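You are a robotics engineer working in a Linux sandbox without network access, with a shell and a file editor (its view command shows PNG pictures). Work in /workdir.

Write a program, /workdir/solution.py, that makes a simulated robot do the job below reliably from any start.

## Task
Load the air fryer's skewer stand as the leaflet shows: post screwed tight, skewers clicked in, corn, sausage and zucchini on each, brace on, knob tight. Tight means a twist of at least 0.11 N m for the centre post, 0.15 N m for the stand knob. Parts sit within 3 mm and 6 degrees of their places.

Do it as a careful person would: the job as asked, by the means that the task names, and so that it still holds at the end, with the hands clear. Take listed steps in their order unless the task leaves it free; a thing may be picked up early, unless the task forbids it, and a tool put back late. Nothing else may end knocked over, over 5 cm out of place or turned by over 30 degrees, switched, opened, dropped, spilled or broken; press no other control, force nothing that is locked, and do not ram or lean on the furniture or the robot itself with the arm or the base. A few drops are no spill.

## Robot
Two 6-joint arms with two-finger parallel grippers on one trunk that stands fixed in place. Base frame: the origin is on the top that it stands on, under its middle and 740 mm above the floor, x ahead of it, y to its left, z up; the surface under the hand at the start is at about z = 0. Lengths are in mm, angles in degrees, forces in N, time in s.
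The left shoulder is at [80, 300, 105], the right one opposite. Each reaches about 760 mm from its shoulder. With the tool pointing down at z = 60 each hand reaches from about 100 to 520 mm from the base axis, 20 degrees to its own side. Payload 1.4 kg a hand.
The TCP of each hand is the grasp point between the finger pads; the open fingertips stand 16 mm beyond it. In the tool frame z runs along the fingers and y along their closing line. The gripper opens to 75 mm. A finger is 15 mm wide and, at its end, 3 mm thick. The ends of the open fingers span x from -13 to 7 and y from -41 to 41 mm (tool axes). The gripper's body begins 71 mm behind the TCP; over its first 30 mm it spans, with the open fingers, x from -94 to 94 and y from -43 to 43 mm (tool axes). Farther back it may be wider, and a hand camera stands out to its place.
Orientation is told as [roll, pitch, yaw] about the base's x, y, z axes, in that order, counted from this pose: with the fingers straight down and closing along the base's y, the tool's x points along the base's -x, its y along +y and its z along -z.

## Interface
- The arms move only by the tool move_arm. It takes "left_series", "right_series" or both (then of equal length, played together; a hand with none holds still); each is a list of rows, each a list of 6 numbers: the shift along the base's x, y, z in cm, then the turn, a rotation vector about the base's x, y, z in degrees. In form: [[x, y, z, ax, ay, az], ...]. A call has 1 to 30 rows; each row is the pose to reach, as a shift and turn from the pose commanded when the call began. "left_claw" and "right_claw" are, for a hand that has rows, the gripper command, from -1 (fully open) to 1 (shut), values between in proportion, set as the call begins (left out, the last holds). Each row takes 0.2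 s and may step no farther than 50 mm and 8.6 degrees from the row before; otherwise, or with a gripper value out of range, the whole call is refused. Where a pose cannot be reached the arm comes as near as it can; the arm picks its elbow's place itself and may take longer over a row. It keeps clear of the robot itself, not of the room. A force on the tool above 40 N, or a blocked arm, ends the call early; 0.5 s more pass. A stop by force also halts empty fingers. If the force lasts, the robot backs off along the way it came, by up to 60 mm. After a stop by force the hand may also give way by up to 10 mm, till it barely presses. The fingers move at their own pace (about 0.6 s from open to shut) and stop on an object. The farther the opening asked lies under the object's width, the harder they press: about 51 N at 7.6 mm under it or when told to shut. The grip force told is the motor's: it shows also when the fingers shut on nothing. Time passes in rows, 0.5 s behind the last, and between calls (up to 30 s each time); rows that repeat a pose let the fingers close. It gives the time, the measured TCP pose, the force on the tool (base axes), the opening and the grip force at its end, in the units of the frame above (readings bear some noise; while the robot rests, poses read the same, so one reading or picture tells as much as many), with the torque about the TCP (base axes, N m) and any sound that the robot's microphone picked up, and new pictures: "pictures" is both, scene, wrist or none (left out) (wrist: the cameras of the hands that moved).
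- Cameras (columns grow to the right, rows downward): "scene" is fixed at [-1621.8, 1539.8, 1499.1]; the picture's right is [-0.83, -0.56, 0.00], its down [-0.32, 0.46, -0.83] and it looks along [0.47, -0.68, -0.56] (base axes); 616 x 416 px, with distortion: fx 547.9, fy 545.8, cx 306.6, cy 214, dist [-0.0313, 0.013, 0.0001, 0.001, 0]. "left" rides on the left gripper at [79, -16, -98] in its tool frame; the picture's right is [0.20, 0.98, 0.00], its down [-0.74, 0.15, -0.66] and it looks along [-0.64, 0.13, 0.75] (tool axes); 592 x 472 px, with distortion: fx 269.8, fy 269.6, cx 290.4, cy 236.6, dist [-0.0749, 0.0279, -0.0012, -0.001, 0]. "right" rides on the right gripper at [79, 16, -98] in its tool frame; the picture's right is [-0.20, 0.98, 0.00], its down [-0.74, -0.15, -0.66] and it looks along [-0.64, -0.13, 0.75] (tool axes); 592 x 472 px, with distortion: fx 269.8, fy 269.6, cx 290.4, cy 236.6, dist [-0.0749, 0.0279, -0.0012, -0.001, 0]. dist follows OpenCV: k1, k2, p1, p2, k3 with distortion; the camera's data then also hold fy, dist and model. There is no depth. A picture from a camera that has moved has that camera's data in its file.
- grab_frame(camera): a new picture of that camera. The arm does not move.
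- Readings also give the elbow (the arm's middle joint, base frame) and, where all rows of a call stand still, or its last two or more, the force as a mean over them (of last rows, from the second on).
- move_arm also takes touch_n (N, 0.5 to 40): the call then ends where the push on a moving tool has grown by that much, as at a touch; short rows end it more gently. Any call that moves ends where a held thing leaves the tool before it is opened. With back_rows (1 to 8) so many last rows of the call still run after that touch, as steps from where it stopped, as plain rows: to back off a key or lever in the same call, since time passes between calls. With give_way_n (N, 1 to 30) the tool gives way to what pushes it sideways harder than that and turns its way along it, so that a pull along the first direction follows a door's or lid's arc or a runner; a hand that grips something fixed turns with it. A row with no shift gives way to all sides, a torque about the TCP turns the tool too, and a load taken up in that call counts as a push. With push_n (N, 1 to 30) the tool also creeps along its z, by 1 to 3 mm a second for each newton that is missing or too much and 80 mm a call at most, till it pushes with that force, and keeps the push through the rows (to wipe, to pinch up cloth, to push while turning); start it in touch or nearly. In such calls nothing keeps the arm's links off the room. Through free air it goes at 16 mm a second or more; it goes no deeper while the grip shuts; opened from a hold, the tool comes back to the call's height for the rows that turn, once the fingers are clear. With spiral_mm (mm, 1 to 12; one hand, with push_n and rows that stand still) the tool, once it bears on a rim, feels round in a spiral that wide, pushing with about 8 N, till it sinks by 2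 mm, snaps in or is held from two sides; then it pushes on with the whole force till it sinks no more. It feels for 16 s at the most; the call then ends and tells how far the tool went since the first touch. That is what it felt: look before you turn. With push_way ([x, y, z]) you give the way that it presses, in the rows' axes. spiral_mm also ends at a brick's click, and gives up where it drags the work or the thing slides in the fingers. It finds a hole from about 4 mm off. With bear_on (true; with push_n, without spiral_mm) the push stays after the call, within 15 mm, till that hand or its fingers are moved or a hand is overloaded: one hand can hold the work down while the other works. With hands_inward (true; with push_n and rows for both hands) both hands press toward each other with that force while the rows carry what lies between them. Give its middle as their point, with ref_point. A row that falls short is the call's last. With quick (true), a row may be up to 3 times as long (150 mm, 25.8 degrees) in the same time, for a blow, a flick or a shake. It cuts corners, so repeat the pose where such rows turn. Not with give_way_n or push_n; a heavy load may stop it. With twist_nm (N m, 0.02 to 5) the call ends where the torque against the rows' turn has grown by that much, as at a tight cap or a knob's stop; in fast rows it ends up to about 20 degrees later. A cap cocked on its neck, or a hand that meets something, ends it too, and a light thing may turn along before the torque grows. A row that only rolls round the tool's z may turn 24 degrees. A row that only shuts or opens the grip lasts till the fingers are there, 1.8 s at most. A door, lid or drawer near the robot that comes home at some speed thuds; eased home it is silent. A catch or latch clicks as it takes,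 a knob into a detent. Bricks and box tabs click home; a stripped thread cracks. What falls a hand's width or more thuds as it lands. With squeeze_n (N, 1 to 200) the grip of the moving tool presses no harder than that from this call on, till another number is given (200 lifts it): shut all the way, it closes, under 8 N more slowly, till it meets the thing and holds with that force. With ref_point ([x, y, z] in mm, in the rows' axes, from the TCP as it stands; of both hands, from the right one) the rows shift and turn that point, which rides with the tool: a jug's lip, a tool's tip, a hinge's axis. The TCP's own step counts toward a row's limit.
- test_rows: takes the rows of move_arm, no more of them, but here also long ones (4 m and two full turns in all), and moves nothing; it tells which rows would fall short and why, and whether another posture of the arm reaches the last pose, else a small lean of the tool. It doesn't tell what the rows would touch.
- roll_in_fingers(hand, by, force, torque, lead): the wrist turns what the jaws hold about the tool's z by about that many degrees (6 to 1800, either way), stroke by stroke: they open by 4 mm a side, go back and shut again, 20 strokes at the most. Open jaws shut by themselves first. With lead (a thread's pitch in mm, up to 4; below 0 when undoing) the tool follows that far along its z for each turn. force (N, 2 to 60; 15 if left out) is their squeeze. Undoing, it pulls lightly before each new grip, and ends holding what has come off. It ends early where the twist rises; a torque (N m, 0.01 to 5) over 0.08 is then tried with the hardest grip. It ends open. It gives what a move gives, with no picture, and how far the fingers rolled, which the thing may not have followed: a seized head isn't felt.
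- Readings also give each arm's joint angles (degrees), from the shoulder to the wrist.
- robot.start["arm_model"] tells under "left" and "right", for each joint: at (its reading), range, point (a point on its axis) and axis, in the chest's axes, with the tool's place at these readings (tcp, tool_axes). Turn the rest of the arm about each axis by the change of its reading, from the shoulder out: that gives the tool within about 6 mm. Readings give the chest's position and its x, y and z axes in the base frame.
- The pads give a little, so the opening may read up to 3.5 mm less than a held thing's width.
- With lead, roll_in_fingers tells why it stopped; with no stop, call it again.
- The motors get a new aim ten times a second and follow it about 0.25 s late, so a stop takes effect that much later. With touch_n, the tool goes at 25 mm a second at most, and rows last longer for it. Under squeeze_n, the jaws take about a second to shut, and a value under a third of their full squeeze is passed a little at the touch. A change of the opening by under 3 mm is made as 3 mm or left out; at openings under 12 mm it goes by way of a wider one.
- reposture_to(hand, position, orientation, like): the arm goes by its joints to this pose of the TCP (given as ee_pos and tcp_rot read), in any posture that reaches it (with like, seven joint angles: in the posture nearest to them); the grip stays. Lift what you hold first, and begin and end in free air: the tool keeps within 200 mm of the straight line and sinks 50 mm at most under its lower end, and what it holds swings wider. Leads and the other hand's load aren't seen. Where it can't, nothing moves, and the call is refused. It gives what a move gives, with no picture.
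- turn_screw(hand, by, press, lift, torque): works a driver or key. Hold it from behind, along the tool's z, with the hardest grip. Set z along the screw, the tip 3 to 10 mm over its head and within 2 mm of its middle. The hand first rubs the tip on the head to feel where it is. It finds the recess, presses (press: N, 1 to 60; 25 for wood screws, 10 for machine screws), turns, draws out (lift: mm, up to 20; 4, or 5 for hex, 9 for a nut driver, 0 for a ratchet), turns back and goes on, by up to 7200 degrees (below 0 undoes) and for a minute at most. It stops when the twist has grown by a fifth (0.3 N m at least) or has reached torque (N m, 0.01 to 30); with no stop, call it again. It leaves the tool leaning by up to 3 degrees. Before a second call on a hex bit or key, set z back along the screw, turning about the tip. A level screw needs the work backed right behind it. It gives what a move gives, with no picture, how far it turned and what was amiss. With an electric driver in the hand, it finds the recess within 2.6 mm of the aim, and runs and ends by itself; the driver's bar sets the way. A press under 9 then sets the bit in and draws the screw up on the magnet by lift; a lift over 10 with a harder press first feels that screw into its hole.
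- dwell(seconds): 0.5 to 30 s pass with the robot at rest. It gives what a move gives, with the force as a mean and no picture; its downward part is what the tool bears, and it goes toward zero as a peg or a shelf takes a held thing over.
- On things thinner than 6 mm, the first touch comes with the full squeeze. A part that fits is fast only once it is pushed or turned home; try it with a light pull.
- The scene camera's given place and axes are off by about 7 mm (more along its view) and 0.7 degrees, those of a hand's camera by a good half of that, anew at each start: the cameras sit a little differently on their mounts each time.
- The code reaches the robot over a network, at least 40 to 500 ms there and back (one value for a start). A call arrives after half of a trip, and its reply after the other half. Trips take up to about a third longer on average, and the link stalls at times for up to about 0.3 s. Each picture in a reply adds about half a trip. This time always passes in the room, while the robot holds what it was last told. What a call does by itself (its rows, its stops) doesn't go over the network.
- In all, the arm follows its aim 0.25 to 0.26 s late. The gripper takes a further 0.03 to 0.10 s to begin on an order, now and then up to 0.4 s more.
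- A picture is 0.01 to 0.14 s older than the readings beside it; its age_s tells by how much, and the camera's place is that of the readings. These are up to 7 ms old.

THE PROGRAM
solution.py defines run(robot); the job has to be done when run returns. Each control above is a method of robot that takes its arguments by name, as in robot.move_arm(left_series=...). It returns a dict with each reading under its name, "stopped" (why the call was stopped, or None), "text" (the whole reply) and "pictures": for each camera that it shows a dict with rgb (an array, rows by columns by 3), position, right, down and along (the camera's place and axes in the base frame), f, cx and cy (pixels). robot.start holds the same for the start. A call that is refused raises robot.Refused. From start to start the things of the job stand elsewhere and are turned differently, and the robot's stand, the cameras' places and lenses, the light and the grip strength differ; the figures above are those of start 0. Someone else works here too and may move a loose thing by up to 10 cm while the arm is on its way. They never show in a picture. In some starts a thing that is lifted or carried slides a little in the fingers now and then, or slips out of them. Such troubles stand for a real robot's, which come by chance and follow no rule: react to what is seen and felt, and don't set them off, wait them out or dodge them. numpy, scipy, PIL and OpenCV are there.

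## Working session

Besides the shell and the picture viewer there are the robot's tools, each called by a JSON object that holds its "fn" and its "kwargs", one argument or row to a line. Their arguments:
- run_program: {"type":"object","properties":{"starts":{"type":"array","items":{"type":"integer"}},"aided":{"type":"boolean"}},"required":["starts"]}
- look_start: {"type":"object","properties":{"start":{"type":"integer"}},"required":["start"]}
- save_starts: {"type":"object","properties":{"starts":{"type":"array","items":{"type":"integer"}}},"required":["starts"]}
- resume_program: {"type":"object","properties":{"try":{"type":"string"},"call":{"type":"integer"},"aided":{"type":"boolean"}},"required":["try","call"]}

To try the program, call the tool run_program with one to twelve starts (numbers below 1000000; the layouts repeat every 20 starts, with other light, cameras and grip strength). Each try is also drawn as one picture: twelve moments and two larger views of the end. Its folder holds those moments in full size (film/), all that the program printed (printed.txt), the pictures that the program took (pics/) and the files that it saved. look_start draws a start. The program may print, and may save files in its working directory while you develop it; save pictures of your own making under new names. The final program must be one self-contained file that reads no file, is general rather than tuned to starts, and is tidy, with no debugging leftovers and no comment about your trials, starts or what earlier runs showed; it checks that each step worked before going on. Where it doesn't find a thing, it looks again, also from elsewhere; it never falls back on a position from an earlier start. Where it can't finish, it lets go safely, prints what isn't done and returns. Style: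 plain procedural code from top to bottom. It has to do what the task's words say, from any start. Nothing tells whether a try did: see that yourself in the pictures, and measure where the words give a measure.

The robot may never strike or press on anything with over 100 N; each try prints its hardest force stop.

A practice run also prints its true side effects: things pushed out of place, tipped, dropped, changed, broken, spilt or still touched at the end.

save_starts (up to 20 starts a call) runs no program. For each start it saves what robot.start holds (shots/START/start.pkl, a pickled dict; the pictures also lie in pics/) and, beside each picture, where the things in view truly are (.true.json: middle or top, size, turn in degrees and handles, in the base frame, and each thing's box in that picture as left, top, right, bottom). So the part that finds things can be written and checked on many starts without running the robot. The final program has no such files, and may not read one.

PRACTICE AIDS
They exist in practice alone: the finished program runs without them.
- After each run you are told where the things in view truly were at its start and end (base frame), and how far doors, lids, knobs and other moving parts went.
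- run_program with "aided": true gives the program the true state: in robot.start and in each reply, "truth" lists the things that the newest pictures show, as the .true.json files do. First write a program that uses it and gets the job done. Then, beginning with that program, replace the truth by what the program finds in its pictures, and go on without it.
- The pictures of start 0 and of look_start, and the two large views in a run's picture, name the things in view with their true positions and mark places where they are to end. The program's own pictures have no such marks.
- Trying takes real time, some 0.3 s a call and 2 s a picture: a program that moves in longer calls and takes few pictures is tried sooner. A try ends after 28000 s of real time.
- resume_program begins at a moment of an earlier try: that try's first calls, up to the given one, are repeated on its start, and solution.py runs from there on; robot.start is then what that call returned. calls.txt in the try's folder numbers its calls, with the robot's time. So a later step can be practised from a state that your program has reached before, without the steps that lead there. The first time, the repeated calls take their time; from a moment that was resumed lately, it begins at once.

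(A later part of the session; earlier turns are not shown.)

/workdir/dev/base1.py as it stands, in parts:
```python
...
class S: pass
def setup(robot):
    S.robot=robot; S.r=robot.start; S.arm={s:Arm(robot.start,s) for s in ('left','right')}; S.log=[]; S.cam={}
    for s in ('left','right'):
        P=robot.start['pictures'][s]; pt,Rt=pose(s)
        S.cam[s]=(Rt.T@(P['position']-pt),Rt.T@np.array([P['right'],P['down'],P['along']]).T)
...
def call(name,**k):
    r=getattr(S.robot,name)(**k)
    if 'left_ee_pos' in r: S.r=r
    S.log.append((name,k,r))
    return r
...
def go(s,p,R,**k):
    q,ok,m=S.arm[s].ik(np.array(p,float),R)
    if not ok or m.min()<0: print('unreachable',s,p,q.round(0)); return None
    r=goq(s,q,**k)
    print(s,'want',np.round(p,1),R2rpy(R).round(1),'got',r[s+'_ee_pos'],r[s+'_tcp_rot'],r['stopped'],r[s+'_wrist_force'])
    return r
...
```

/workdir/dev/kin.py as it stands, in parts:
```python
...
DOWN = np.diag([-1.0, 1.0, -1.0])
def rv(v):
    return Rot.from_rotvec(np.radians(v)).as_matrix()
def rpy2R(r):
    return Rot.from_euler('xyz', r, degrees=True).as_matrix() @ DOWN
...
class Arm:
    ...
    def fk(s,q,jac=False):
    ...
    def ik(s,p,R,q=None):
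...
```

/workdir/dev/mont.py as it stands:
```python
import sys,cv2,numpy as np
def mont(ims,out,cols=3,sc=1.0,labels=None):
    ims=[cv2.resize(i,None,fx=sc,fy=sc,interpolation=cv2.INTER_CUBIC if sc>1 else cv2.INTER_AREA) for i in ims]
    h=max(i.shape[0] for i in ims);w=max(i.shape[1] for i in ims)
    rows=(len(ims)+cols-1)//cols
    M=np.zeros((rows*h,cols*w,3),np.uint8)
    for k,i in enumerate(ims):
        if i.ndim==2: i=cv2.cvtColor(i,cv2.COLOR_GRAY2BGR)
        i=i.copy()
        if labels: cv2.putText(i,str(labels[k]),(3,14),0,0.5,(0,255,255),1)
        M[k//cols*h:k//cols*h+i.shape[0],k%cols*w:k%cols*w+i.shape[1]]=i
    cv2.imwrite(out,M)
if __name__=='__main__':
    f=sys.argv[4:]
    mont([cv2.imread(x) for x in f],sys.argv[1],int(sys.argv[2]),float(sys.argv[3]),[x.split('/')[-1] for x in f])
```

View /workdir/pics/a.png

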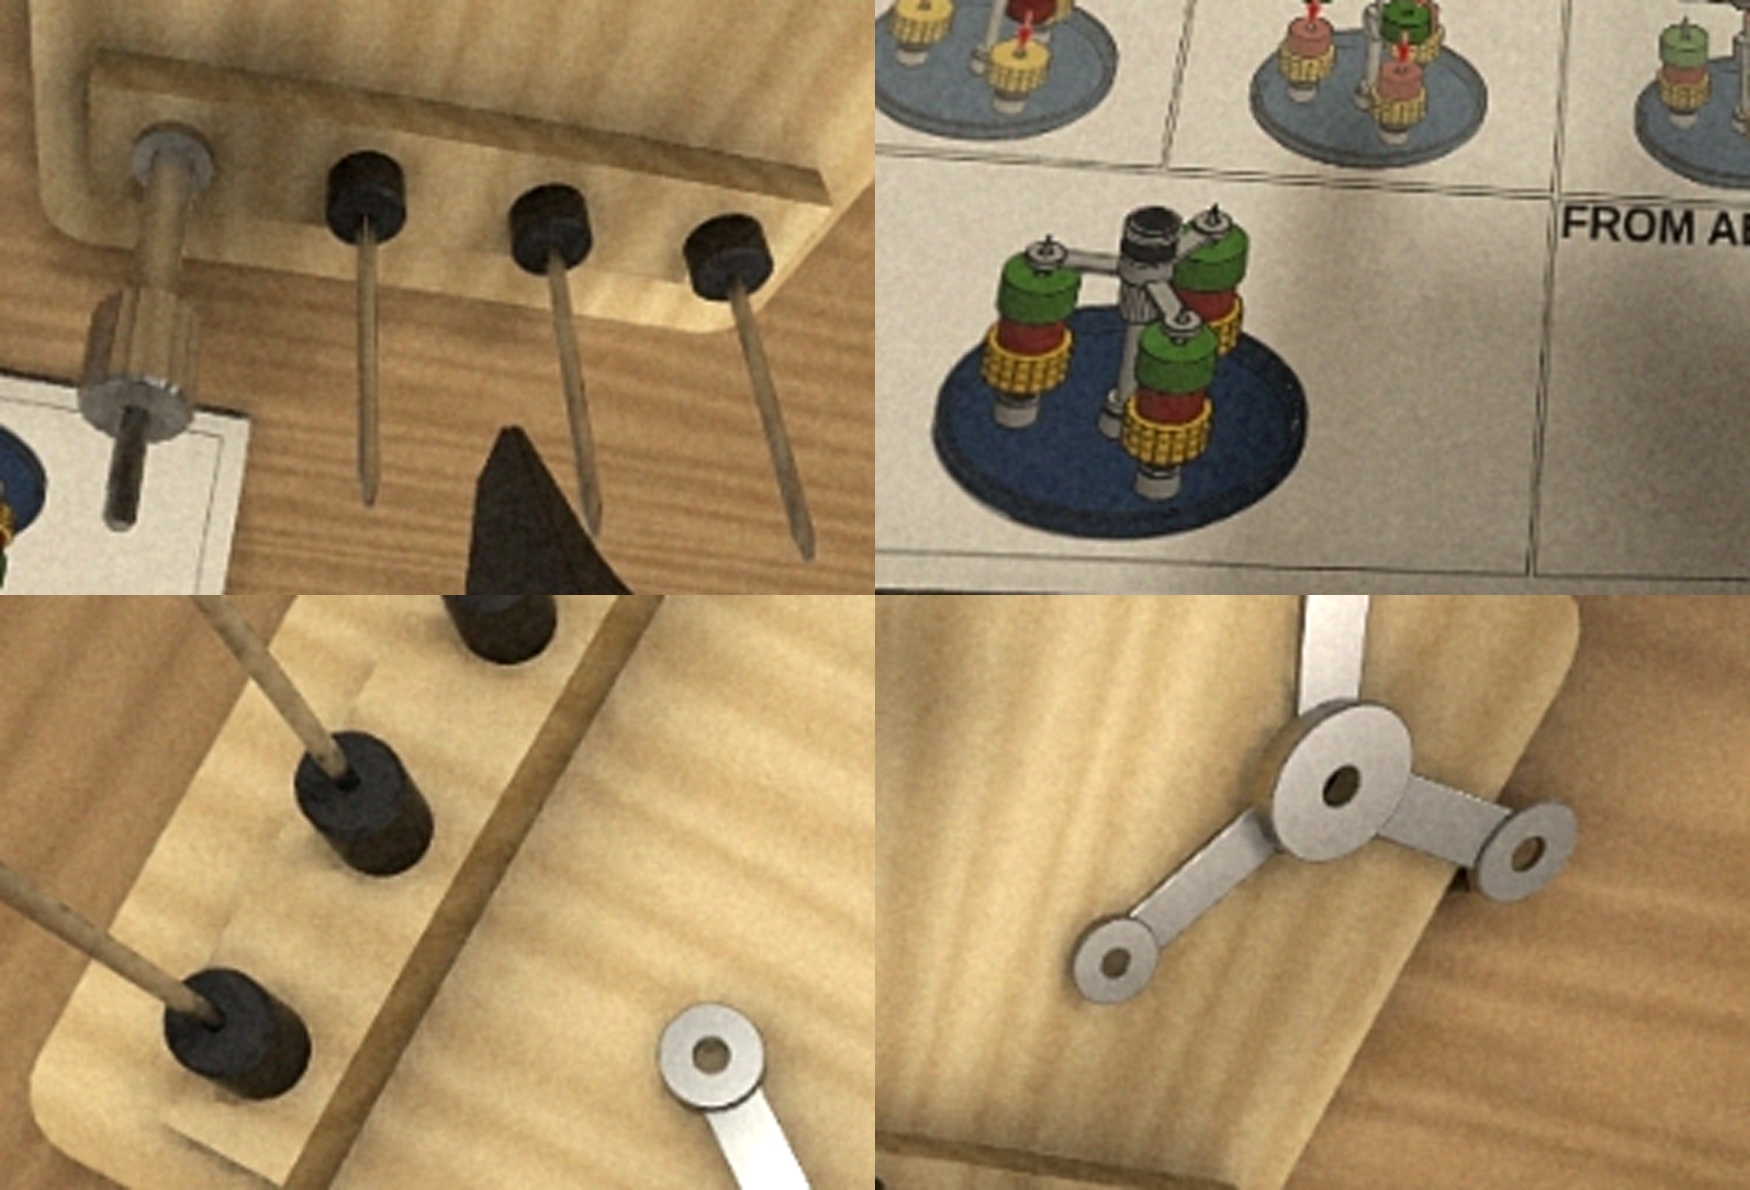

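View /workdir/runs/002_start8/film.png

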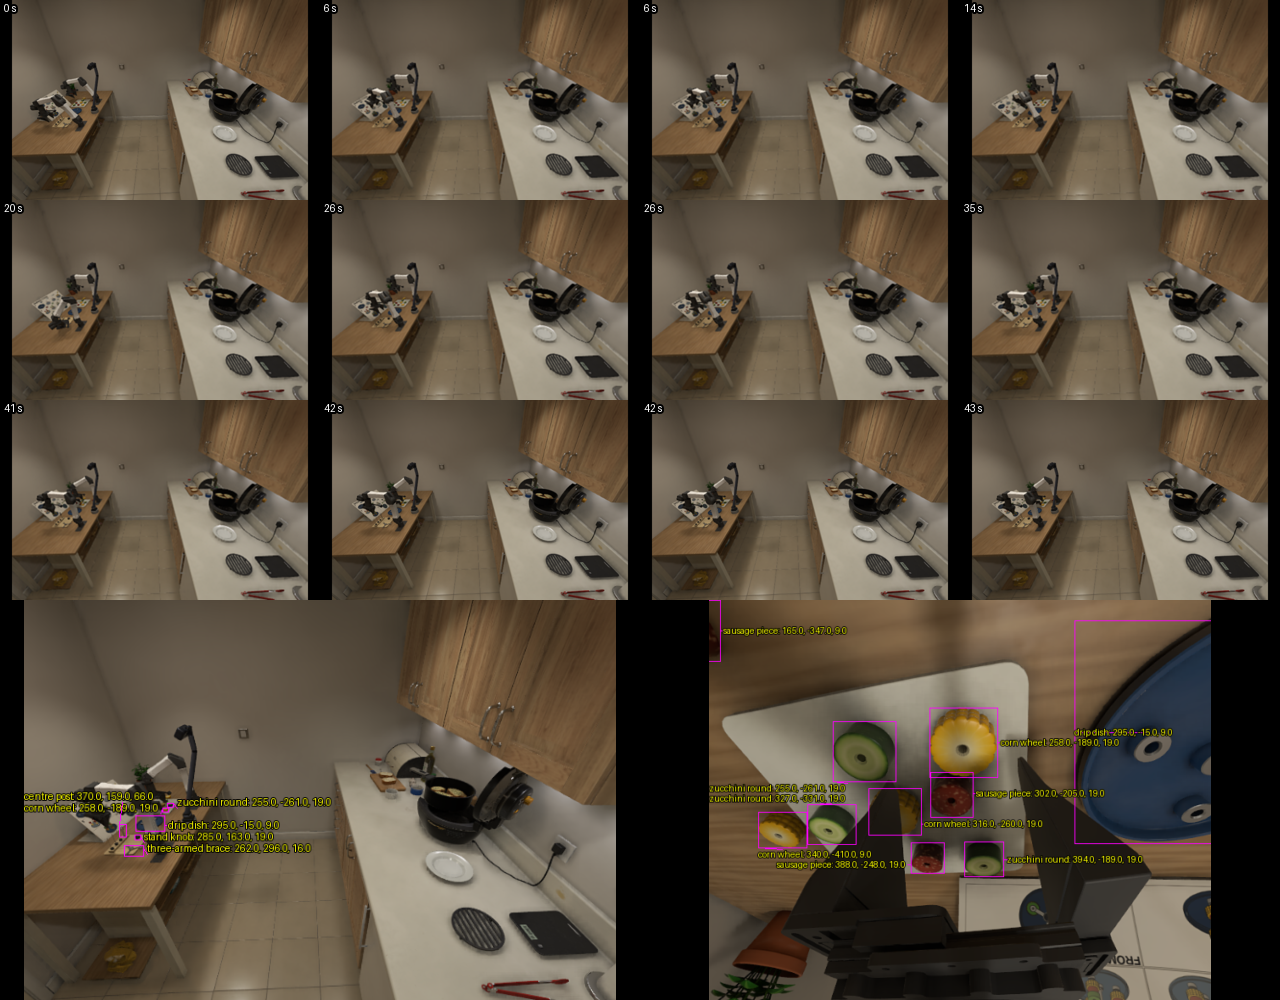

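```bash
cd /workdir/dev && cat > ex2.py <<'EOF'
def step(s,d,n=1,**k):
    return call('move_arm',**{s+'_series':[list(d)]*n},**k)
def run(robot):
    setup(robot)
    T={t['name']:t for t in robot.start['truth']}
    D=np.array(T['drip dish']['centre'])
    go('left',[330,295,200],rpy2R([0,-15,0]))
    go('right',[330,-295,200],rpy2R([0,-15,0]))
    go('left',[D[0],D[1]+30,130],rpy2R([0,-15,-50]),pictures='wrist')
    for ax in range(3):
        for sg,n in ((1,8),(-1,14),(1,10)):
            for i in range(n):
                d=np.zeros(6); d[ax]=0.1*sg
                r=step('left',d)
                print('S',ax,sg,r['left_ee_pos'],r['left_tcp_rot'],r['left_joint angles'],r['left_wrist_force'],r['clock'])
        call('grab_frame',camera='left')
    rng=np.random.default_rng(0)
    for i in range(36):
        yaw=rng.uniform(-130,30); pit=rng.uniform(-25,0)
        R=rv([0,0,yaw])@rv([0,pit,0])@rv([rng.uniform(-8,8),0,0])@DOWN
        z=rng.uniform(50,130)
        h=np.array([np.cos(np.radians(yaw)),np.sin(np.radians(yaw)),0])
        p=np.r_[D[:2]+rng.uniform(-35,35,2),z]-h*(z-20)*0.35
        q,ok,m=S.arm['left'].ik(p,R)
        if ok and m.min()>3: go('left',p,R,pictures='wrist')
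    go('left',[280,200,200],rpy2R([0,-15,-20]))
    go('right',[330,-130,200],rpy2R([0,-20,0]))
    go('left',[330,30,240],rv([0,0,-90])@rpy2R([0,-50,0]),pictures='wrist')
    go('left',[330,-10,240],rv([0,0,-90])@rpy2R([0,-50,0]),pictures='wrist')
    go('right',[330,-130,200],rv([0,0,90])@rpy2R([0,-20,0]))
    call('grab_frame',camera='left')
    call('grab_frame',camera='right')
    for c in (-0.5,0,0.5,1):
        call('move_arm',left_series=[[0]*6]*4,right_series=[[0]*6]*4,left_claw=c,right_claw=c,pictures='wrist')
        print(S.r['left_gripper_width'],S.r['right_gripper_width'])
    pickle.dump(S.log,open('log.pkl','wb'))
EOF
cat kin.py base1.py ex2.py > ../solution.py
```

```text
(no output)
```

{"fn": "run_program", "kwargs": {
  "starts": [0,8],
  "aided": true
}}

```text
start 0: the program ran to its end; ended at 211 s after 149 calls; force stops 0; side effects: none; picture: runs/003_start0/film.png
truly, at the start (base frame, mm): drip dish middle [273.0, 49.0, 9.0], turned -93.0 degrees; corn wheel middle [208.0, -139.0, 19.0], turned -84.0 degrees; corn wheel middle [288.0, -381.0, 9.0], turned -127.0 degrees; corn wheel middle [390.0, -266.0, 18.0], turned -87.0 degrees; sausage piece middle [277.0, -138.0, 19.0], turned 53.0 degrees; sausage piece middle [335.0, -192.0, 19.0], turned 80.0 degrees; zucchini round middle [205.0, -211.0, 19.0], turned -70.0 degrees; zucchini round middle [271.0, -248.0, 19.0], turned -86.0 degrees; zucchini round middle [374.0, -98.0, 19.0], turned 116.0 degrees; three-armed brace middle [243.0, 305.0, 16.0], turned -90.0 degrees; centre post middle [320.0, 209.0, 66.0], turned -90.0 degrees; skewer middle [320.0, 341.0, 61.0], turned -90.0 degrees; skewer middle [320.0, 297.0, 61.0], turned -90.0 degrees; skewer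 middle [320.0, 253.0, 61.0], turned -90.0 degrees; skewer board middle [270.0, 275.0, 12.0], turned -90.0 degrees; vegetable board middle [275.0, -210.0, 5.0], turned -90.0 degrees
truly, at the end (base frame, mm): drip dish middle [273.0, 49.0, 9.0], turned -93.0 degrees; corn wheel middle [208.0, -139.0, 19.0], turned -84.0 degrees; corn wheel middle [288.0, -381.0, 9.0], turned -127.0 degrees; corn wheel middle [390.0, -266.0, 18.0], turned -87.0 degrees; sausage piece middle [146.0, -352.0, 9.0], turned -112.0 degrees; sausage piece middle [277.0, -138.0, 19.0], turned 53.0 degrees; sausage piece middle [335.0, -192.0, 19.0], turned 80.0 degrees; zucchini round middle [205.0, -211.0, 19.0], turned -70.0 degrees; zucchini round middle [271.0, -248.0, 19.0], turned -86.0 degrees; zucchini round middle [374.0, -98.0, 19.0], turned 116.0 degrees; three-armed brace middle [243.0, 305.0, 16.0], turned -90.0 degrees; centre post middle [320.0, 209.0, 66.0], turned -90.0 degrees; skewer middle [320.0, 341.0, 61.0], turned -90.0 degrees; skewer middle [320.0, 297.0, 61.0], turned -90.0 degrees; skewer middle [320.0, 253.0, 61.0], turned -90.0 degrees; stand knob middle [235.0, 213.0, 19.0], turned 90.0 degrees
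-12.0, -10.0] None [-3.6, 5.4, -1.1]
left want [249.3  56.3  95. ] [  7.5 -14.2 -74.9] got [252.9, 57.4, 92.3] [8.0, -14.0, -73.7] None [2.5, -3.7, 2.1]
left want [260.9  48.9  73.1] [ -6.  -19.4  12.1] got [258.8, 46.5, 75.0] [-6.2, -19.9, 10.9] None [0.7, -2.2, 1.6]
left want [273.2  58.   83. ] [ -3.4 -11.   -0.4] got [274.4, 60.6, 81.7] [-2.9, -11.6, 0.1] None [-3.7, 3.4, -1.1]
left want [272.5  13.4  97.5] [  0.8 -15.8  23.5] got [271.5, 14.8, 99.2] [0.0, -15.1, 23.6] None [-2.1, 4.3, -1.3]
left want [252.9 102.5 115.8] [ -7.3  -2.3 -65. ] got [256.9, 98.3, 112.1] [-6.0, -2.5, -64.9] None [3.3, -3.7, 2.5]
left want [275.   85.7 102.2] [  -6.7  -15.9 -128.4] got [270.6, 88.6, 106.2] [-6.8, -15.4, -128.3] None [-2.5, 0.7, -2.1]
left want [253.3  39.7  54.8] [  5.8 -21.8  21. ] got [253.9, 38.6, 58.6] [4.8, -21.6, 20.4] None [0.4, 1.6, 0.7]
left want [245.   89.5  74.7] [  4.4  -0.6 -51.8] got [246.7, 88.5, 68.2] [5.3, -0.9, -51.4] None [1.2, -4.0, 0.4]
left want [222.5  19.5 129.6] [ -2.5 -12.2  11. ] got [221.3, 22.0, 126.4] [-2.2, -11.9, 10.6] None [0.2, 3.1, -3.3]
left want [266.1  59.4 126.7] [ 2.7 -4.7 10.8] got [266.4, 58.5, 133.5] [2.3, -6.1, 11.2] None [-1.9, 0.4, -0.2]
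left want [259.   21.8 103.6] [ -5.7 -18.8   7.7] got [257.6, 21.3, 102.6] [-5.4, -17.5, 7.3] None [4.0, -4.8, 2.1]
left want [241.   75.3  96.3] [  1.   -2.2 -66.7] got [240.1, 76.6, 94.4] [1.0, -2.9, -66.3] None [-3.2, 3.4, -1.8]
left want [220.1  87.2  95.7] [  7.7 -22.8 -46.3] got [221.4, 85.3, 96.9] [7.2, -22.5, -46.8] None [2.0, -2.3, 2.8]
left want [271.   20.6  65. ] [ -2.9 -10.3  26.5] got [270.0, 22.5, 65.0] [-2.6, -10.9, 26.4] None [-3.5, 3.5, -2.5]
left want [263.1  73.7  55.8] [  7.4  -9.9 -37.6] got [264.9, 73.4, 55.7] [7.6, -8.9, -36.5] None [4.1, -4.6, 1.4]
left want [250.4  71.8 108.1] [  -7.   -15.3 -101.6] got [249.3, 71.9, 102.0] [-8.0, -15.2, -101.8] None [0.5, -1.9, -1.0]
left want [280 200 200] [  0. -15. -20.] got [280.6, 196.7, 202.6] [0.6, -15.4, -21.3] None [-1.3, 0.1, -3.4]
right want [ 330 -130  200] [  0. -20.   0.] got [325.4, -133.1, 198.0] [-0.2, -19.6, 0.2] None [-2.9, -1.8, -2.5]
left want [330  30 240] [  0. -50. -90.] got [328.3, 37.7, 240.9] [-1.8, -49.6, -86.9] None [-3.6, 1.2, -3.0]
left want [330 -10 240] [  0. -50. -90.] got [329.8, -10.4, 242.4] [0.2, -50.8, -91.1] None [-5.2, 3.2, -5.0]
right want [ 330 -130  200] [  0. -20.  90.] got [333.6, -127.3, 203.1] [-0.2, -20.4, 89.6] None [-0.5, 2.0, 0.4]
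56.1 56.1
38.1 38.1
18.9 18.9
0.0 0.0

start 8: the program ran to its end; ended at 227 s after 149 calls; force stops 0; side effects: none; picture: runs/003_start8/film.png
truly, at the start (base frame, mm): drip dish middle [295.0, -15.0, 9.0], turned -79.0 degrees; corn wheel middle [258.0, -189.0, 19.0], turned -84.0 degrees; corn wheel middle [340.0, -410.0, 9.0], turned 11.0 degrees; corn wheel middle [316.0, -260.0, 19.0], turned 83.0 degrees; sausage piece middle [327.0, -188.0, 19.0], turned 53.0 degrees; sausage piece middle [388.0, -248.0, 19.0], turned 10.0 degrees; zucchini round middle [255.0, -261.0, 19.0], turned -70.0 degrees; zucchini round middle [327.0, -331.0, 19.0], turned 113.0 degrees; zucchini round middle [394.0, -189.0, 19.0], turned 172.0 degrees; three-armed brace middle [262.0, 296.0, 16.0], turned -6.0 degrees; centre post middle [370.0, 159.0, 66.0], turned -90.0 degrees; skewer middle [370.0, 291.0, 61.0], turned -90.0 degrees; skewer middle [370.0, 247.0, 61.0], turned -90.0 degrees; skewer middle [370.0, 203.0, 61.0], turned -90.0 degrees; stand knob middle [285.0, 163.0, 19.0], turned 90.0 degrees; vegetable board middle [325.0, -260.0, 5.0], turned -90.0 degrees
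truly, at the end (base frame, mm): drip dish middle [295.0, -15.0, 9.0], turned -79.0 degrees; corn wheel middle [258.0, -189.0, 19.0], turned -84.0 degrees; corn wheel middle [340.0, -410.0, 9.0], turned 11.0 degrees; corn wheel middle [316.0, -260.0, 19.0], turned 83.0 degrees; sausage piece middle [165.0, -347.0, 9.0], turned 139.0 degrees; sausage piece middle [327.0, -188.0, 19.0], turned 53.0 degrees; sausage piece middle [388.0, -248.0, 19.0], turned 10.0 degrees; zucchini round middle [255.0, -261.0, 19.0], turned -70.0 degrees; zucchini round middle [327.0, -331.0, 19.0], turned 113.0 degrees; zucchini round middle [394.0, -189.0, 19.0], turned 172.0 degrees; three-armed brace middle [262.0, 296.0, 16.0], turned -6.0 degrees; centre post middle [370.0, 159.0, 66.0], turned -90.0 degrees; stand knob middle [285.0, 163.0, 19.0], turned 90.0 degrees; vegetable board middle [325.0, -260.0, 5.0], turned -90.0 degrees; skewer stand leaflet middle [569.0, -25.0, 133.0], turned -95.0 degrees; skewer board middle [320.0, 225.0, 12.0], turned -90.0 degrees
4, -12.2, -9.9] None [-5.4, 7.9, -2.0]
left want [271.3  -7.7  95. ] [  7.5 -14.2 -74.9] got [274.2, -7.3, 89.6] [7.6, -13.6, -73.6] None [3.3, -5.8, 1.5]
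left want [282.9 -15.1  73.1] [ -6.  -19.4  12.1] got [279.1, -18.1, 74.7] [-5.5, -19.9, 10.6] None [-0.6, 0.5, 0.0]
left want [295.2  -6.   83. ] [ -3.4 -11.   -0.4] got [295.3, -4.4, 85.3] [-3.8, -11.7, 0.7] None [-5.3, 5.2, -1.8]
left want [294.5 -50.6  97.5] [  0.8 -15.8  23.5] got [295.9, -49.2, 97.7] [0.9, -15.4, 23.1] None [-4.6, 7.3, -2.5]
left want [274.9  38.5 115.8] [ -7.3  -2.3 -65. ] got [276.0, 35.3, 111.2] [-6.8, -1.5, -64.8] None [1.6, -2.6, 1.4]
left want [297.   21.7 102.2] [  -6.7  -15.9 -128.4] got [295.5, 23.5, 106.2] [-6.5, -16.4, -128.4] None [-2.9, 1.8, -0.9]
left want [275.3 -24.3  54.8] [  5.8 -21.8  21. ] got [276.5, -23.6, 59.2] [4.8, -21.4, 20.9] None [0.5, 0.3, 1.9]
left want [267.   25.5  74.7] [  4.4  -0.6 -51.8] got [266.0, 24.2, 66.2] [5.4, -0.5, -51.7] None [2.4, -4.8, 0.5]
left want [244.5 -44.5 129.6] [ -2.5 -12.2  11. ] got [245.7, -42.7, 126.7] [-2.2, -12.3, 10.5] None [1.8, -2.6, 0.9]
left want [288.1  -4.6 126.7] [ 2.7 -4.7 10.8] got [287.1, -5.8, 134.5] [1.9, -5.7, 11.4] None [-5.8, 5.8, -3.4]
left want [281.  -42.2 103.6] [ -5.7 -18.8   7.7] got [281.7, -41.7, 99.8] [-4.8, -17.9, 7.2] None [2.1, -3.9, 1.8]
left want [263.   11.3  96.3] [  1.   -2.2 -66.7] got [261.6, 11.2, 99.4] [0.7, -3.3, -66.2] None [-0.5, 0.5, 0.2]
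left want [242.1  23.2  95.7] [  7.7 -22.8 -46.3] got [243.7, 23.0, 93.3] [7.1, -21.6, -46.9] None [2.2, -2.6, 1.1]
left want [293.  -43.4  65. ] [ -2.9 -10.3  26.5] got [291.8, -43.4, 68.3] [-2.8, -11.3, 26.6] None [-1.2, 0.9, -0.6]
left want [285.1   9.7  55.8] [  7.4  -9.9 -37.6] got [286.3, 9.9, 50.6] [7.9, -9.0, -36.7] None [2.3, -5.1, 0.9]
left want [272.4   7.8 108.1] [  -7.   -15.3 -101.6] got [270.8, 7.3, 103.9] [-7.8, -15.2, -101.6] None [-1.2, -0.1, -2.8]
left want [280 200 200] [  0. -15. -20.] got [284.5, 196.2, 208.1] [0.5, -16.1, -21.2] None [1.1, -0.3, 1.1]
right want [ 330 -130  200] [  0. -20.   0.] got [329.9, -132.2, 200.7] [-0.1, -19.8, 0.1] None [1.9, 0.0, 1.4]
left want [330  30 240] [  0. -50. -90.] got [325.1, 37.5, 238.1] [-1.4, -49.2, -87.5] None [0.4, -0.7, 1.5]
left want [330 -10 240] [  0. -50. -90.] got [328.4, -9.9, 240.2] [0.1, -50.3, -90.8] None [-3.6, 3.1, -5.1]
right want [ 330 -130  200] [  0. -20.  90.] got [330.1, -128.9, 199.3] [-0.5, -20.0, 89.6] None [-0.9, 1.5, -0.9]
56.0 56.0
37.1 38.1
18.9 18.9
0.0 0.0
```

```bash
cd /workdir; ls runs; grep '^S' runs/*start0/printed.txt | cut -c1-130
```

```text
002_start8
003_start0
003_start8
S 0 1 [268.4, 78.5, 134.8] [-0.3, -15.8, -49.5] [46.6, 2.0, 0.0, 99.7, 62.5, 88.9, -2.8] [0.0, -1.0, 0.7] 5.9
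S 0 1 [269.0, 78.8, 134.3] [-0.3, -15.7, -49.6] [46.5, 2.1, 0.0, 99.7, 62.6, 88.9, -3.0] [-1.4, 1.2, 0.3] 6.8
S 0 1 [269.3, 78.8, 132.9] [-0.2, -15.4, -49.7] [46.4, 2.4, 0.0, 99.6, 62.6, 88.9, -3.1] [-1.0, -0.3, 0.4] 7.7
S 0 1 [269.4, 78.8, 132.0] [-0.2, -15.2, -49.7] [46.4, 2.6, 0.0, 99.6, 62.6, 88.9, -3.2] [-1.4, 0.6, -1.5] 8.6
S 0 1 [270.2, 79.0, 131.9] [-0.2, -15.2, -49.8] [46.3, 2.7, 0.0, 99.6, 62.6, 88.9, -3.4] [-1.9, 1.7, -1.3] 9.5
S 0 1 [270.7, 79.2, 131.0] [-0.1, -15.0, -49.8] [46.2, 3.0, 0.0, 99.5, 62.6, 88.9, -3.5] [-2.1, 2.4, -2.5] 10.4
S 0 1 [271.6, 79.5, 130.8] [-0.1, -14.9, -49.9] [46.1, 3.0, 0.0, 99.4, 62.6, 88.9, -3.6] [-2.9, 2.8, -1.6] 11.3
S 0 1 [273.6, 79.7, 130.7] [-0.1, -14.9, -49.8] [45.8, 3.4, 0.0, 99.1, 62.6, 88.9, -3.9] [-2.3, 2.0, -2.1] 12.2
S 0 -1 [273.5, 79.7, 130.7] [0.0, -14.9, -49.9] [45.8, 3.3, 0.0, 99.1, 62.6, 88.9, -3.9] [-1.8, 0.6, -2.1] 13.1
S 0 -1 [273.5, 79.7, 130.8] [0.0, -14.9, -49.9] [45.8, 3.4, 0.0, 99.1, 62.6, 88.9, -3.9] [-1.1, 0.9, -0.4] 14.0
S 0 -1 [273.3, 79.5, 130.8] [0.0, -14.9, -49.9] [45.9, 3.3, 0.0, 99.2, 62.6, 88.9, -3.9] [-0.5, -0.4, 0.4] 14.9
S 0 -1 [273.0, 79.1, 130.6] [0.0, -15.0, -50.0] [46.0, 3.3, 0.0, 99.2, 62.6, 88.9, -3.9] [0.7, 0.1, 0.3] 15.8
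S 0 -1 [272.9, 78.8, 130.5] [0.0, -15.0, -50.1] [46.1, 3.3, 0.0, 99.2, 62.5, 88.9, -3.9] [1.2, -1.7, 1.2] 16.7
S 0 -1 [272.5, 78.6, 130.5] [0.0, -15.0, -50.1] [46.2, 3.3, 0.0, 99.3, 62.5, 89.0, -3.8] [2.0, -1.0, 1.3] 17.6
S 0 -1 [272.4, 78.6, 130.6] [0.0, -15.0, -50.1] [46.2, 3.2, 0.0, 99.3, 62.5, 88.9, -3.8] [2.5, -1.1, 1.3] 18.5
S 0 -1 [270.7, 78.6, 130.5] [-0.1, -15.0, -50.2] [46.4, 3.0, 0.0, 99.5, 62.5, 88.9, -3.7] [2.3, -2.5, 1.8] 19.4
S 0 -1 [270.3, 78.4, 130.4] [-0.1, -15.0, -50.2] [46.5, 3.0, 0.0, 99.6, 62.5, 88.9, -3.6] [2.8, -1.5, 0.8] 20.3
S 0 -1 [269.6, 78.9, 130.5] [-0.1, -15.0, -50.2] [46.5, 2.8, 0.0, 99.8, 62.5, 88.9, -3.6] [3.0, -2.0, 0.9] 21.2
S 0 -1 [268.1, 77.9, 130.3] [-0.1, -15.0, -50.2] [46.8, 2.7, 0.0, 99.9, 62.5, 89.0, -3.3] [3.0, -2.7, 2.1] 22.1
S 0 -1 [266.4, 78.0, 130.5] [-0.2, -15.0, -50.2] [47.0, 2.4, 0.0, 100.1, 62.4, 89.0, -3.1] [3.1, -1.7, 1.6] 23.0
S 0 -1 [265.9, 77.4, 130.5] [-0.2, -15.0, -50.1] [47.1, 2.4, 0.0, 100.1, 62.4, 89.0, -3.0] [2.1, 0.1, 1.2] 23.9
S 0 -1 [264.2, 76.9, 131.4] [-0.2, -15.2, -50.1] [47.4, 2.1, 0.0, 100.3, 62.4, 89.1, -2.6] [3.3, -1.5, 0.9] 24.8
S 0 1 [264.4, 77.1, 131.4] [-0.2, -15.2, -50.1] [47.4, 2.1, 0.0, 100.3, 62.4, 89.1, -2.6] [2.7, -1.6, 0.7] 25.7
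S 0 1 [264.7, 77.3, 131.3] [-0.2, -15.2, -50.0] [47.3, 2.2, 0.0, 100.3, 62.4, 89.1, -2.6] [1.1, -1.1, 1.3] 26.6
S 0 1 [264.8, 77.3, 131.4] [-0.2, -15.2, -49.9] [47.2, 2.2, 0.0, 100.2, 62.4, 89.1, -2.6] [0.8, -1.5, 1.1] 27.5
S 0 1 [265.0, 77.4, 131.4] [-0.2, -15.2, -49.9] [47.2, 2.2, 0.0, 100.2, 62.5, 89.1, -2.6] [0.1, -0.4, -0.6] 28.4
S 0 1 [265.2, 77.5, 131.4] [-0.2, -15.2, -49.9] [47.2, 2.2, 0.0, 100.2, 62.5, 89.1, -2.6] [-0.8, 0.0, -0.2] 29.3
S 0 1 [266.4, 78.3, 131.5] [-0.2, -15.2, -49.8] [47.0, 2.2, 0.0, 100.2, 62.5, 89.1, -2.8] [-0.6, 0.4, -0.1] 30.2
S 0 1 [267.1, 78.7, 131.4] [-0.1, -15.2, -49.8] [46.8, 2.3, 0.0, 100.1, 62.5, 89.1, -2.9] [-0.9, -0.1, 0.0] 31.1
S 0 1 [267.2, 78.7, 131.4] [-0.1, -15.1, -49.8] [46.8, 2.3, 0.0, 100.1, 62.5, 89.1, -2.9] [-2.0, 1.7, -1.6] 32.0
S 0 1 [268.0, 79.6, 131.3] [-0.1, -15.1, -49.8] [46.6, 2.3, 0.0, 100.1, 62.5, 89.1, -3.1] [-2.5, 1.5, -1.0] 32.9
S 0 1 [269.2, 80.3, 131.2] [0.0, -15.1, -49.8] [46.4, 2.4, 0.0, 100.1, 62.5, 89.1, -3.3] [-4.4, 2.4, -3.4] 33.8
S 1 1 [269.1, 80.4, 130.8] [0.0, -15.0, -49.8] [46.4, 2.5, 0.0, 100.0, 62.5, 89.1, -3.3] [-2.1, 1.6, -0.9] 35.0
S 1 1 [270.5, 81.3, 130.6] [0.0, -15.0, -49.8] [46.1, 2.5, 0.0, 100.0, 62.5, 89.1, -3.6] [-0.9, -0.3, -0.5] 35.9
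S 1 1 [270.9, 81.7, 130.7] [0.1, -15.0, -49.9] [46.0, 2.5, 0.0, 100.0, 62.5, 89.1, -3.7] [-2.2, 0.8, -1.6] 36.8
S 1 1 [271.6, 82.3, 130.6] [0.1, -15.0, -49.9] [45.9, 2.5, 0.0, 100.0, 62.4, 89.1, -3.9] [-0.9, -0.6, 0.5] 37.7
S 1 1 [271.7, 82.4, 130.6] [0.1, -15.0, -49.9] [45.8, 2.5, 0.0, 100.0, 62.4, 89.1, -3.9] [0.3, -1.0, 0.1] 38.6
S 1 1 [272.9, 83.8, 130.3] [0.2, -15.0, -49.8] [45.5, 2.5, 0.0, 100.1, 62.4, 89.1, -4.2] [1.0, -2.3, 1.4] 39.5
S 1 1 [273.3, 84.3, 130.4] [0.2, -15.0, -49.8] [45.4, 2.5, 0.0, 100.1, 62.4, 89.1, -4.3] [2.4, -2.3, 1.8] 40.4
S 1 1 [273.5, 84.8, 130.6] [0.2, -15.1, -49.8] [45.4, 2.4, 0.0, 100.2, 62.4, 89.1, -4.3] [1.7, -3.0, 1.9] 41.3
S 1 -1 [273.3, 84.7, 130.6] [0.2, -15.1, -49.8] [45.4, 2.3, 0.0, 100.2, 62.4, 89.1, -4.3] [1.5, -1.3, 0.9] 42.2
S 1 -1 [273.1, 84.5, 130.6] [0.2, -15.1, -49.9] [45.4, 2.3, 0.0, 100.2, 62.4, 89.1, -4.3] [0.9, -1.2, 1.2] 43.1
S 1 -1 [272.5, 84.0, 130.9] [0.2, -15.1, -50.0] [45.6, 2.4, 0.0, 100.2, 62.4, 89.1, -4.3] [-0.4, 0.3, 0.4] 44.0
S 1 -1 [272.8, 84.1, 130.9] [0.2, -15.1, -49.9] [45.5, 2.4, 0.0, 100.1, 62.4, 89.1, -4.3] [-0.4, 1.4, -0.5] 44.9
S 1 -1 [272.6, 83.9, 131.0] [0.2, -15.1, -50.0] [45.6, 2.4, 0.0, 100.1, 62.5, 89.1, -4.2] [-1.0, 1.2, -0.6] 45.8
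S 1 -1 [272.2, 83.5, 131.0] [0.2, -15.1, -50.0] [45.7, 2.4, 0.0, 100.1, 62.4, 89.1, -4.2] [-1.2, 2.4, -1.2] 46.7
S 1 -1 [272.3, 83.2, 131.1] [0.2, -15.1, -50.1] [45.7, 2.4, 0.0, 100.1, 62.5, 89.1, -4.2] [-2.2, 2.4, -1.5] 47.6
S 1 -1 [272.4, 82.8, 130.2] [0.2, -14.9, -50.1] [45.8, 2.7, 0.0, 100.0, 62.5, 89.1, -4.2] [-1.8, 3.6, -2.8] 48.5
S 1 -1 [272.4, 82.6, 130.4] [0.2, -14.9, -50.1] [45.8, 2.7, 0.0, 100.0, 62.5, 89.1, -4.2] [-1.2, 3.0, -2.0] 49.4
S 1 -1 [272.1, 79.8, 131.7] [0.2, -15.2, -50.2] [46.1, 2.8, 0.0, 99.5, 62.5, 89.1, -3.9] [-3.3, 3.1, -3.1] 50.3
S 1 -1 [272.5, 78.0, 131.5] [0.1, -15.2, -50.2] [46.3, 3.2, 0.0, 99.2, 62.5, 89.1, -3.7] [-2.5, 3.9, -2.5] 51.2
S 1 -1 [272.2, 77.5, 130.7] [0.1, -15.1, -50.2] [46.4, 3.3, 0.0, 99.2, 62.5, 89.1, -3.7] [-1.1, 3.0, -1.4] 52.1
S 1 -1 [271.0, 75.3, 130.8] [0.0, -15.0, -50.2] [46.8, 3.5, 0.0, 99.0, 62.5, 89.1, -3.3] [-1.8, 4.0, -1.9] 53.0
S 1 -1 [271.0, 75.2, 130.8] [0.0, -15.1, -50.2] [46.8, 3.5, 0.0, 99.0, 62.5, 89.1, -3.3] [-1.8, 2.5, -1.1] 53.9
S 1 1 [271.9, 76.0, 130.7] [0.0, -15.1, -50.1] [46.6, 3.5, 0.0, 98.9, 62.5, 89.1, -3.3] [-0.1, -0.9, -0.1] 54.8
S 1 1 [271.5, 75.6, 130.7] [0.0, -15.1, -50.2] [46.7, 3.6, 0.0, 98.9, 62.5, 89.1, -3.3] [-1.0, 1.4, -0.8] 55.7
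S 1 1 [271.9, 75.9, 130.7] [0.0, -15.1, -50.1] [46.6, 3.6, 0.0, 98.9, 62.5, 89.1, -3.3] [-0.8, 0.3, -0.2] 56.6
S 1 1 [272.0, 76.0, 130.7] [0.0, -15.1, -50.1] [46.6, 3.5, 0.0, 98.9, 62.5, 89.1, -3.3] [0.8, 0.0, 0.2] 57.5
S 1 1 [272.5, 76.1, 130.7] [0.0, -15.1, -50.0] [46.5, 3.6, 0.0, 98.9, 62.5, 89.1, -3.4] [0.8, -0.6, 0.3] 58.4
S 1 1 [272.5, 76.2, 130.6] [0.0, -15.1, -50.0] [46.5, 3.6, 0.0, 98.9, 62.5, 89.1, -3.4] [0.3, -0.5, 0.2] 59.3
S 1 1 [273.1, 76.9, 130.5] [0.0, -15.1, -49.9] [46.3, 3.6, 0.0, 98.9, 62.5, 89.1, -3.5] [0.9, -1.2, 0.5] 60.2
S 1 1 [274.0, 77.9, 130.6] [0.1, -15.1, -49.9] [46.1, 3.5, 0.0, 99.0, 62.4, 89.1, -3.7] [1.4, -2.4, 0.9] 61.1
S 1 1 [273.3, 79.1, 130.5] [0.1, -15.0, -49.9] [46.0, 3.3, 0.0, 99.2, 62.4, 89.1, -3.7] [1.1, -2.5, 0.3] 62.0
S 1 1 [273.8, 79.9, 130.0] [0.1, -15.0, -49.9] [45.9, 3.3, 0.0, 99.4, 62.4, 89.1, -3.8] [2.8, -4.8, 2.6] 62.9
S 2 1 [273.5, 80.0, 130.7] [0.1, -15.1, -49.9] [45.9, 3.1, 0.0, 99.4, 62.4, 89.1, -3.8] [1.5, -3.4, 1.6] 64.1
S 2 1 [273.4, 80.0, 130.7] [0.1, -15.1, -49.9] [45.9, 3.1, 0.0, 99.4, 62.5, 89.1, -3.8] [0.6, -0.2, -1.7] 65.0
S 2 1 [273.6, 80.8, 130.8] [0.1, -15.0, -49.9] [45.8, 3.1, 0.0, 99.4, 62.6, 89.1, -3.9] [-0.7, -1.5, -0.4] 65.9
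S 2 1 [273.2, 81.6, 130.7] [0.1, -14.8, -49.9] [45.8, 3.1, 0.0, 99.3, 62.8, 89.1, -4.0] [-1.0, -0.5, -1.7] 66.8
S 2 1 [273.5, 81.2, 132.3] [0.1, -14.9, -49.9] [45.8, 3.1, 0.0, 99.1, 63.0, 89.1, -4.0] [-0.9, 1.5, -2.2] 67.7
S 2 1 [273.3, 81.4, 132.4] [0.1, -14.9, -49.9] [45.8, 3.1, 0.0, 99.1, 63.0, 89.1, -4.0] [-1.6, 0.7, -2.7] 68.6
S 2 1 [273.0, 81.5, 132.7] [0.1, -14.8, -49.9] [45.8, 3.1, 0.0, 98.9, 63.2, 89.1, -4.0] [-1.0, -0.5, -1.4] 69.5
S 2 1 [272.1, 82.9, 133.1] [0.1, -14.5, -49.9] [45.7, 2.9, 0.0, 98.9, 63.6, 89.1, -4.0] [-0.1, -0.9, -2.2] 70.4
S 2 -1 [272.1, 82.7, 133.1] [0.1, -14.6, -49.9] [45.8, 3.0, 0.0, 98.9, 63.6, 89.1, -4.0] [-0.1, 0.1, -0.8] 71.3
S 2 -1 [272.1, 82.7, 133.2] [0.1, -14.6, -49.9] [45.8, 2.9, 0.0, 98.9, 63.6, 89.1, -4.0] [0.0, -0.6, -1.3] 72.2
S 2 -1 [272.3, 82.8, 133.1] [0.1, -14.6, -49.9] [45.7, 3.0, 0.0, 98.9, 63.6, 89.1, -4.0] [0.7, -1.9, 0.4] 73.1
S 2 -1 [272.2, 82.5, 133.2] [0.1, -14.6, -49.9] [45.8, 3.0, 0.0, 98.9, 63.6, 89.1, -4.0] [-0.1, -1.3, -0.1] 74.0
S 2 -1 [272.8, 82.0, 133.6] [0.1, -14.8, -49.9] [45.8, 3.0, 0.0, 98.9, 63.4, 89.1, -4.0] [0.7, -0.9, 1.3] 74.9
S 2 -1 [272.0, 81.3, 133.6] [0.2, -14.9, -50.1] [46.0, 2.9, 0.0, 99.0, 63.3, 89.1, -4.0] [3.3, -2.3, 2.1] 75.9
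S 2 -1 [273.0, 81.2, 133.3] [0.2, -15.0, -50.0] [45.8, 2.9, 0.0, 99.0, 63.2, 89.1, -4.0] [1.4, -1.9, 2.3] 76.8
S 2 -1 [273.0, 81.4, 132.5] [0.2, -15.0, -50.0] [45.8, 2.9, 0.0, 99.2, 62.9, 89.1, -4.0] [1.3, -1.1, 1.3] 77.7
S 2 -1 [272.9, 82.4, 130.6] [0.1, -14.8, -49.9] [45.8, 2.9, 0.0, 99.6, 62.7, 89.1, -4.0] [1.7, -1.7, 1.4] 78.6
S 2 -1 [273.4, 81.9, 130.6] [0.2, -14.9, -49.9] [45.8, 2.9, 0.0, 99.6, 62.5, 89.1, -4.0] [1.7, -1.2, 0.7] 79.5
S 2 -1 [273.3, 81.7, 129.3] [0.2, -14.9, -49.9] [45.8, 2.9, 0.0, 99.9, 62.3, 89.1, -4.0] [1.4, -2.2, 1.6] 80.4
S 2 -1 [273.8, 80.8, 129.5] [0.2, -15.1, -49.9] [45.8, 2.9, 0.0, 99.9, 62.1, 89.1, -4.0] [0.6, -2.3, 2.1] 81.3
S 2 -1 [273.4, 81.6, 127.2] [0.2, -15.0, -49.9] [45.7, 2.9, 0.0, 100.4, 61.8, 89.1, -4.0] [1.5, -1.2, 1.6] 82.2
S 2 -1 [273.5, 81.3, 126.5] [0.2, -15.0, -49.9] [45.7, 2.9, 0.0, 100.5, 61.6, 89.1, -4.0] [1.7, -1.9, 1.3] 83.1
S 2 1 [273.5, 81.3, 126.5] [0.2, -15.0, -49.9] [45.7, 2.9, 0.0, 100.5, 61.6, 89.1, -4.0] [0.1, -1.2, 1.0] 84.0
S 2 1 [273.5, 81.4, 126.6] [0.2, -15.0, -49.9] [45.7, 2.9, 0.0, 100.5, 61.6, 89.1, -4.0] [0.2, -1.1, 0.3] 84.9
S 2 1 [273.5, 81.4, 126.6] [0.2, -15.0, -49.9] [45.7, 2.9, 0.0, 100.5, 61.6, 89.1, -4.0] [-0.5, -0.7, -0.8] 85.8
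S 2 1 [273.5, 81.5, 126.7] [0.2, -15.0, -49.9] [45.7, 2.9, 0.0, 100.5, 61.6, 89.1, -4.0] [-0.2, -0.1, -2.0] 86.7
S 2 1 [273.2, 81.8, 127.0] [0.2, -14.9, -49.9] [45.7, 2.9, 0.0, 100.4, 61.8, 89.1, -4.0] [-1.0, 0.2, -1.6] 87.6
S 2 1 [273.1, 82.3, 127.7] [0.2, -14.8, -49.9] [45.7, 2.9, 0.0, 100.2, 62.1, 89.1, -4.0] [0.0, 0.5, -2.1] 88.5
S 2 1 [273.1, 82.3, 127.7] [0.2, -14.8, -49.9] [45.7, 2.9, 0.0, 100.2, 62.1, 89.1, -4.0] [-1.4, -0.6, -2.1] 89.4
S 2 1 [273.2, 82.3, 127.8] [0.2, -14.9, -49.9] [45.7, 2.9, 0.0, 100.2, 62.1, 89.1, -4.0] [-0.9, 0.3, -1.8] 90.3
S 2 1 [273.4, 81.7, 129.6] [0.2, -15.0, -49.9] [45.7, 2.9, 0.0, 99.9, 62.3, 89.1, -4.0] [-1.8, 1.2, -2.3] 91.2
S 2 1 [272.9, 82.6, 130.6] [0.2, -14.8, -49.9] [45.7, 2.9, 0.0, 99.6, 62.7, 89.1, -4.0] [-0.8, 0.6, -2.2] 92.1
```

```bash
cd /workdir/dev && cat > t2.py <<'EOF'
from kin import *
import pickle,sys
np.set_printoptions(linewidth=200,suppress=True,precision=2)
for st in (0,8):
    d=pickle.load(open(f'../shots/{st}/start.pkl','rb'))
    L=pickle.load(open(f'../runs/003_start{st}/log.pkl','rb'))
    A=Arm(d,'left')
    p=np.array(d['left_ee_pos']);R=rpy2R(d['left_tcp_rot'])
    qp=A.at; E=[];D=[];F=[]
    for name,k,r in L:
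        if 'left_series' in k:
            w=np.array(k['left_series'][-1]); p=p+w[:3]*10; R=rv(w[3:])@R
            qr=np.array(r['left_joint angles'])[[0,1,3,4,5,6]]
            qc=A.ik(p,R,qr)[0]
            f=A.fk(qr)[0]-r['left_ee_pos']
            if np.abs(qc-qp).max()>3: E.append(qr-qc);D.append(qc-qp);F.append(f)
            qp=qc
    E=np.array(E);D=np.array(D)
    print('start',st,'fk err',np.abs(F).max(0))
    for j in range(6):
        a=E[D[:,j]>1.5,j];b=E[D[:,j]<-1.5,j]
        print(j,'pos %.2f+-%.2f neg %.2f+-%.2f'%(a.mean(),a.std(),b.mean(),b.std()), a[:10],b[:10])
EOF
python3 t2.py; cd ..; ls runs/003_start8/pics | grep png | tail -14
```

```text
start 0 fk err [0.54 0.37 0.49]
0 pos -0.23+-0.19 neg 0.28+-0.14 [-0.15  0.03 -0.05 -0.28 -0.41  0.08 -0.29 -0.37 -0.39 -0.06] [0.33 0.41 0.22 0.71 0.32 0.17 0.27 0.07 0.11 0.16]
1 pos -0.56+-0.27 neg 0.64+-0.19 [-0.72 -1.28 -0.69 -0.69 -0.44 -0.4  -0.65 -0.69 -0.43 -0.11] [0.79 0.44 0.71 0.39 0.44 1.03 0.87 0.71 0.6  0.5 ]
2 pos -0.45+-0.22 neg 0.60+-0.40 [-0.63 -0.07 -0.54 -0.45 -0.43 -0.42 -0.31 -0.78 -0.24 -0.21] [1.8  0.74 0.7  0.76 0.62 0.46 0.69 0.76 0.84 0.25]
3 pos -0.39+-0.29 neg 0.44+-0.32 [-0.84  0.1  -0.51 -0.36 -0.44 -0.34 -0.75 -0.27 -0.36 -0.87] [-0.06  0.19  0.52  0.54  0.64  0.32  0.26  0.22  0.42  0.17]
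4 pos -0.52+-0.15 neg 0.44+-0.15 [-0.29 -0.39 -0.6  -0.45 -0.34 -0.57 -0.62 -0.62 -0.67 -0.43] [0.63 0.59 0.68 0.11 0.22 0.34 0.55 0.39 0.45 0.39]
5 pos -0.36+-0.22 neg 0.51+-0.22 [-0.6  -0.25 -0.28 -0.31 -0.25 -0.67 -0.52  0.12 -0.42 -0.58] [0.33 0.83 0.54 0.56 0.98 0.41 0.4  0.35 0.62 0.15]
start 8 fk err [0.76 0.51 0.55]
0 pos -0.26+-0.09 neg 0.28+-0.09 [-0.27 -0.29 -0.26 -0.16 -0.14 -0.23 -0.29 -0.22 -0.28 -0.06] [0.3  0.42 0.29 0.23 0.25 0.36 0.14 0.26 0.32 0.29]
1 pos -0.60+-0.14 neg 0.81+-0.22 [-0.55 -0.8  -0.68 -0.67 -0.62 -0.61 -0.54 -0.62 -0.75 -0.6 ] [0.29 1.07 0.79 1.13 0.79 0.52 0.65 0.83 0.95 0.8 ]
2 pos -0.53+-0.24 neg 0.59+-0.21 [-0.33 -0.85 -0.4  -0.29 -0.64 -0.9  -0.19 -0.56 -0.61 -0.5 ] [0.81 1.03 0.42 0.7  0.58 0.64 0.61 0.55 0.59 0.36]
3 pos -0.40+-0.17 neg 0.45+-0.20 [-0.62 -0.27 -0.7  -0.42 -0.32 -0.54 -0.38 -0.28 -0.26 -0.33] [0.23 0.71 0.28 0.55 0.65 0.42 0.72 0.5  0.18 0.31]
4 pos -0.40+-0.16 neg 0.32+-0.13 [-0.4  -0.59 -0.25 -0.47 -0.37 -0.35 -0.28 -0.29 -0.38 -0.46] [0.6  0.48 0.16 0.03 0.41 0.3  0.47 0.3  0.37 0.44]
5 pos -0.47+-0.15 neg 0.41+-0.10 [-0.32 -0.38 -0.52 -0.38 -0.71 -0.32 -0.52 -0.35 -0.41 -0.37] [0.48 0.17 0.62 0.34 0.26 0.37 0.37 0.46 0.5  0.33]
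166_left.png
167_left.png
171_left.png
172_left.png
174_left.png
175_right.png
176_left.png
176_right.png
178_left.png
178_right.png
179_left.png
179_right.png
180_left.png
180_right.png
```

```bash
cd /workdir; P=runs/003_start8/pics; python3 dev/mont.py pics/a.png 3 1 $P/171_left.png $P/172_left.png $P/174_left.png $P/175_right.png $P/178_left.png $P/179_left.png $P/166_left.png $P/167_left.png $P/007_left.png 2>&1 | tail -1;  ls $P | grep png | head -12
```

```text
000_left.png
000_right.png
000_scene.png
003_left.png
042_left.png
081_left.png
120_left.png
121_left.png
122_left.png
123_left.png
125_left.png
126_left.png
```

```bash
cd /workdir; P=runs/003_start8/pics; python3 dev/mont.py pics/a.png 3 1 $P/171_left.png $P/172_left.png $P/174_left.png $P/175_right.png $P/178_left.png $P/179_left.png $P/166_left.png $P/167_left.png $P/003_left.png
```

```text
(no output)
```

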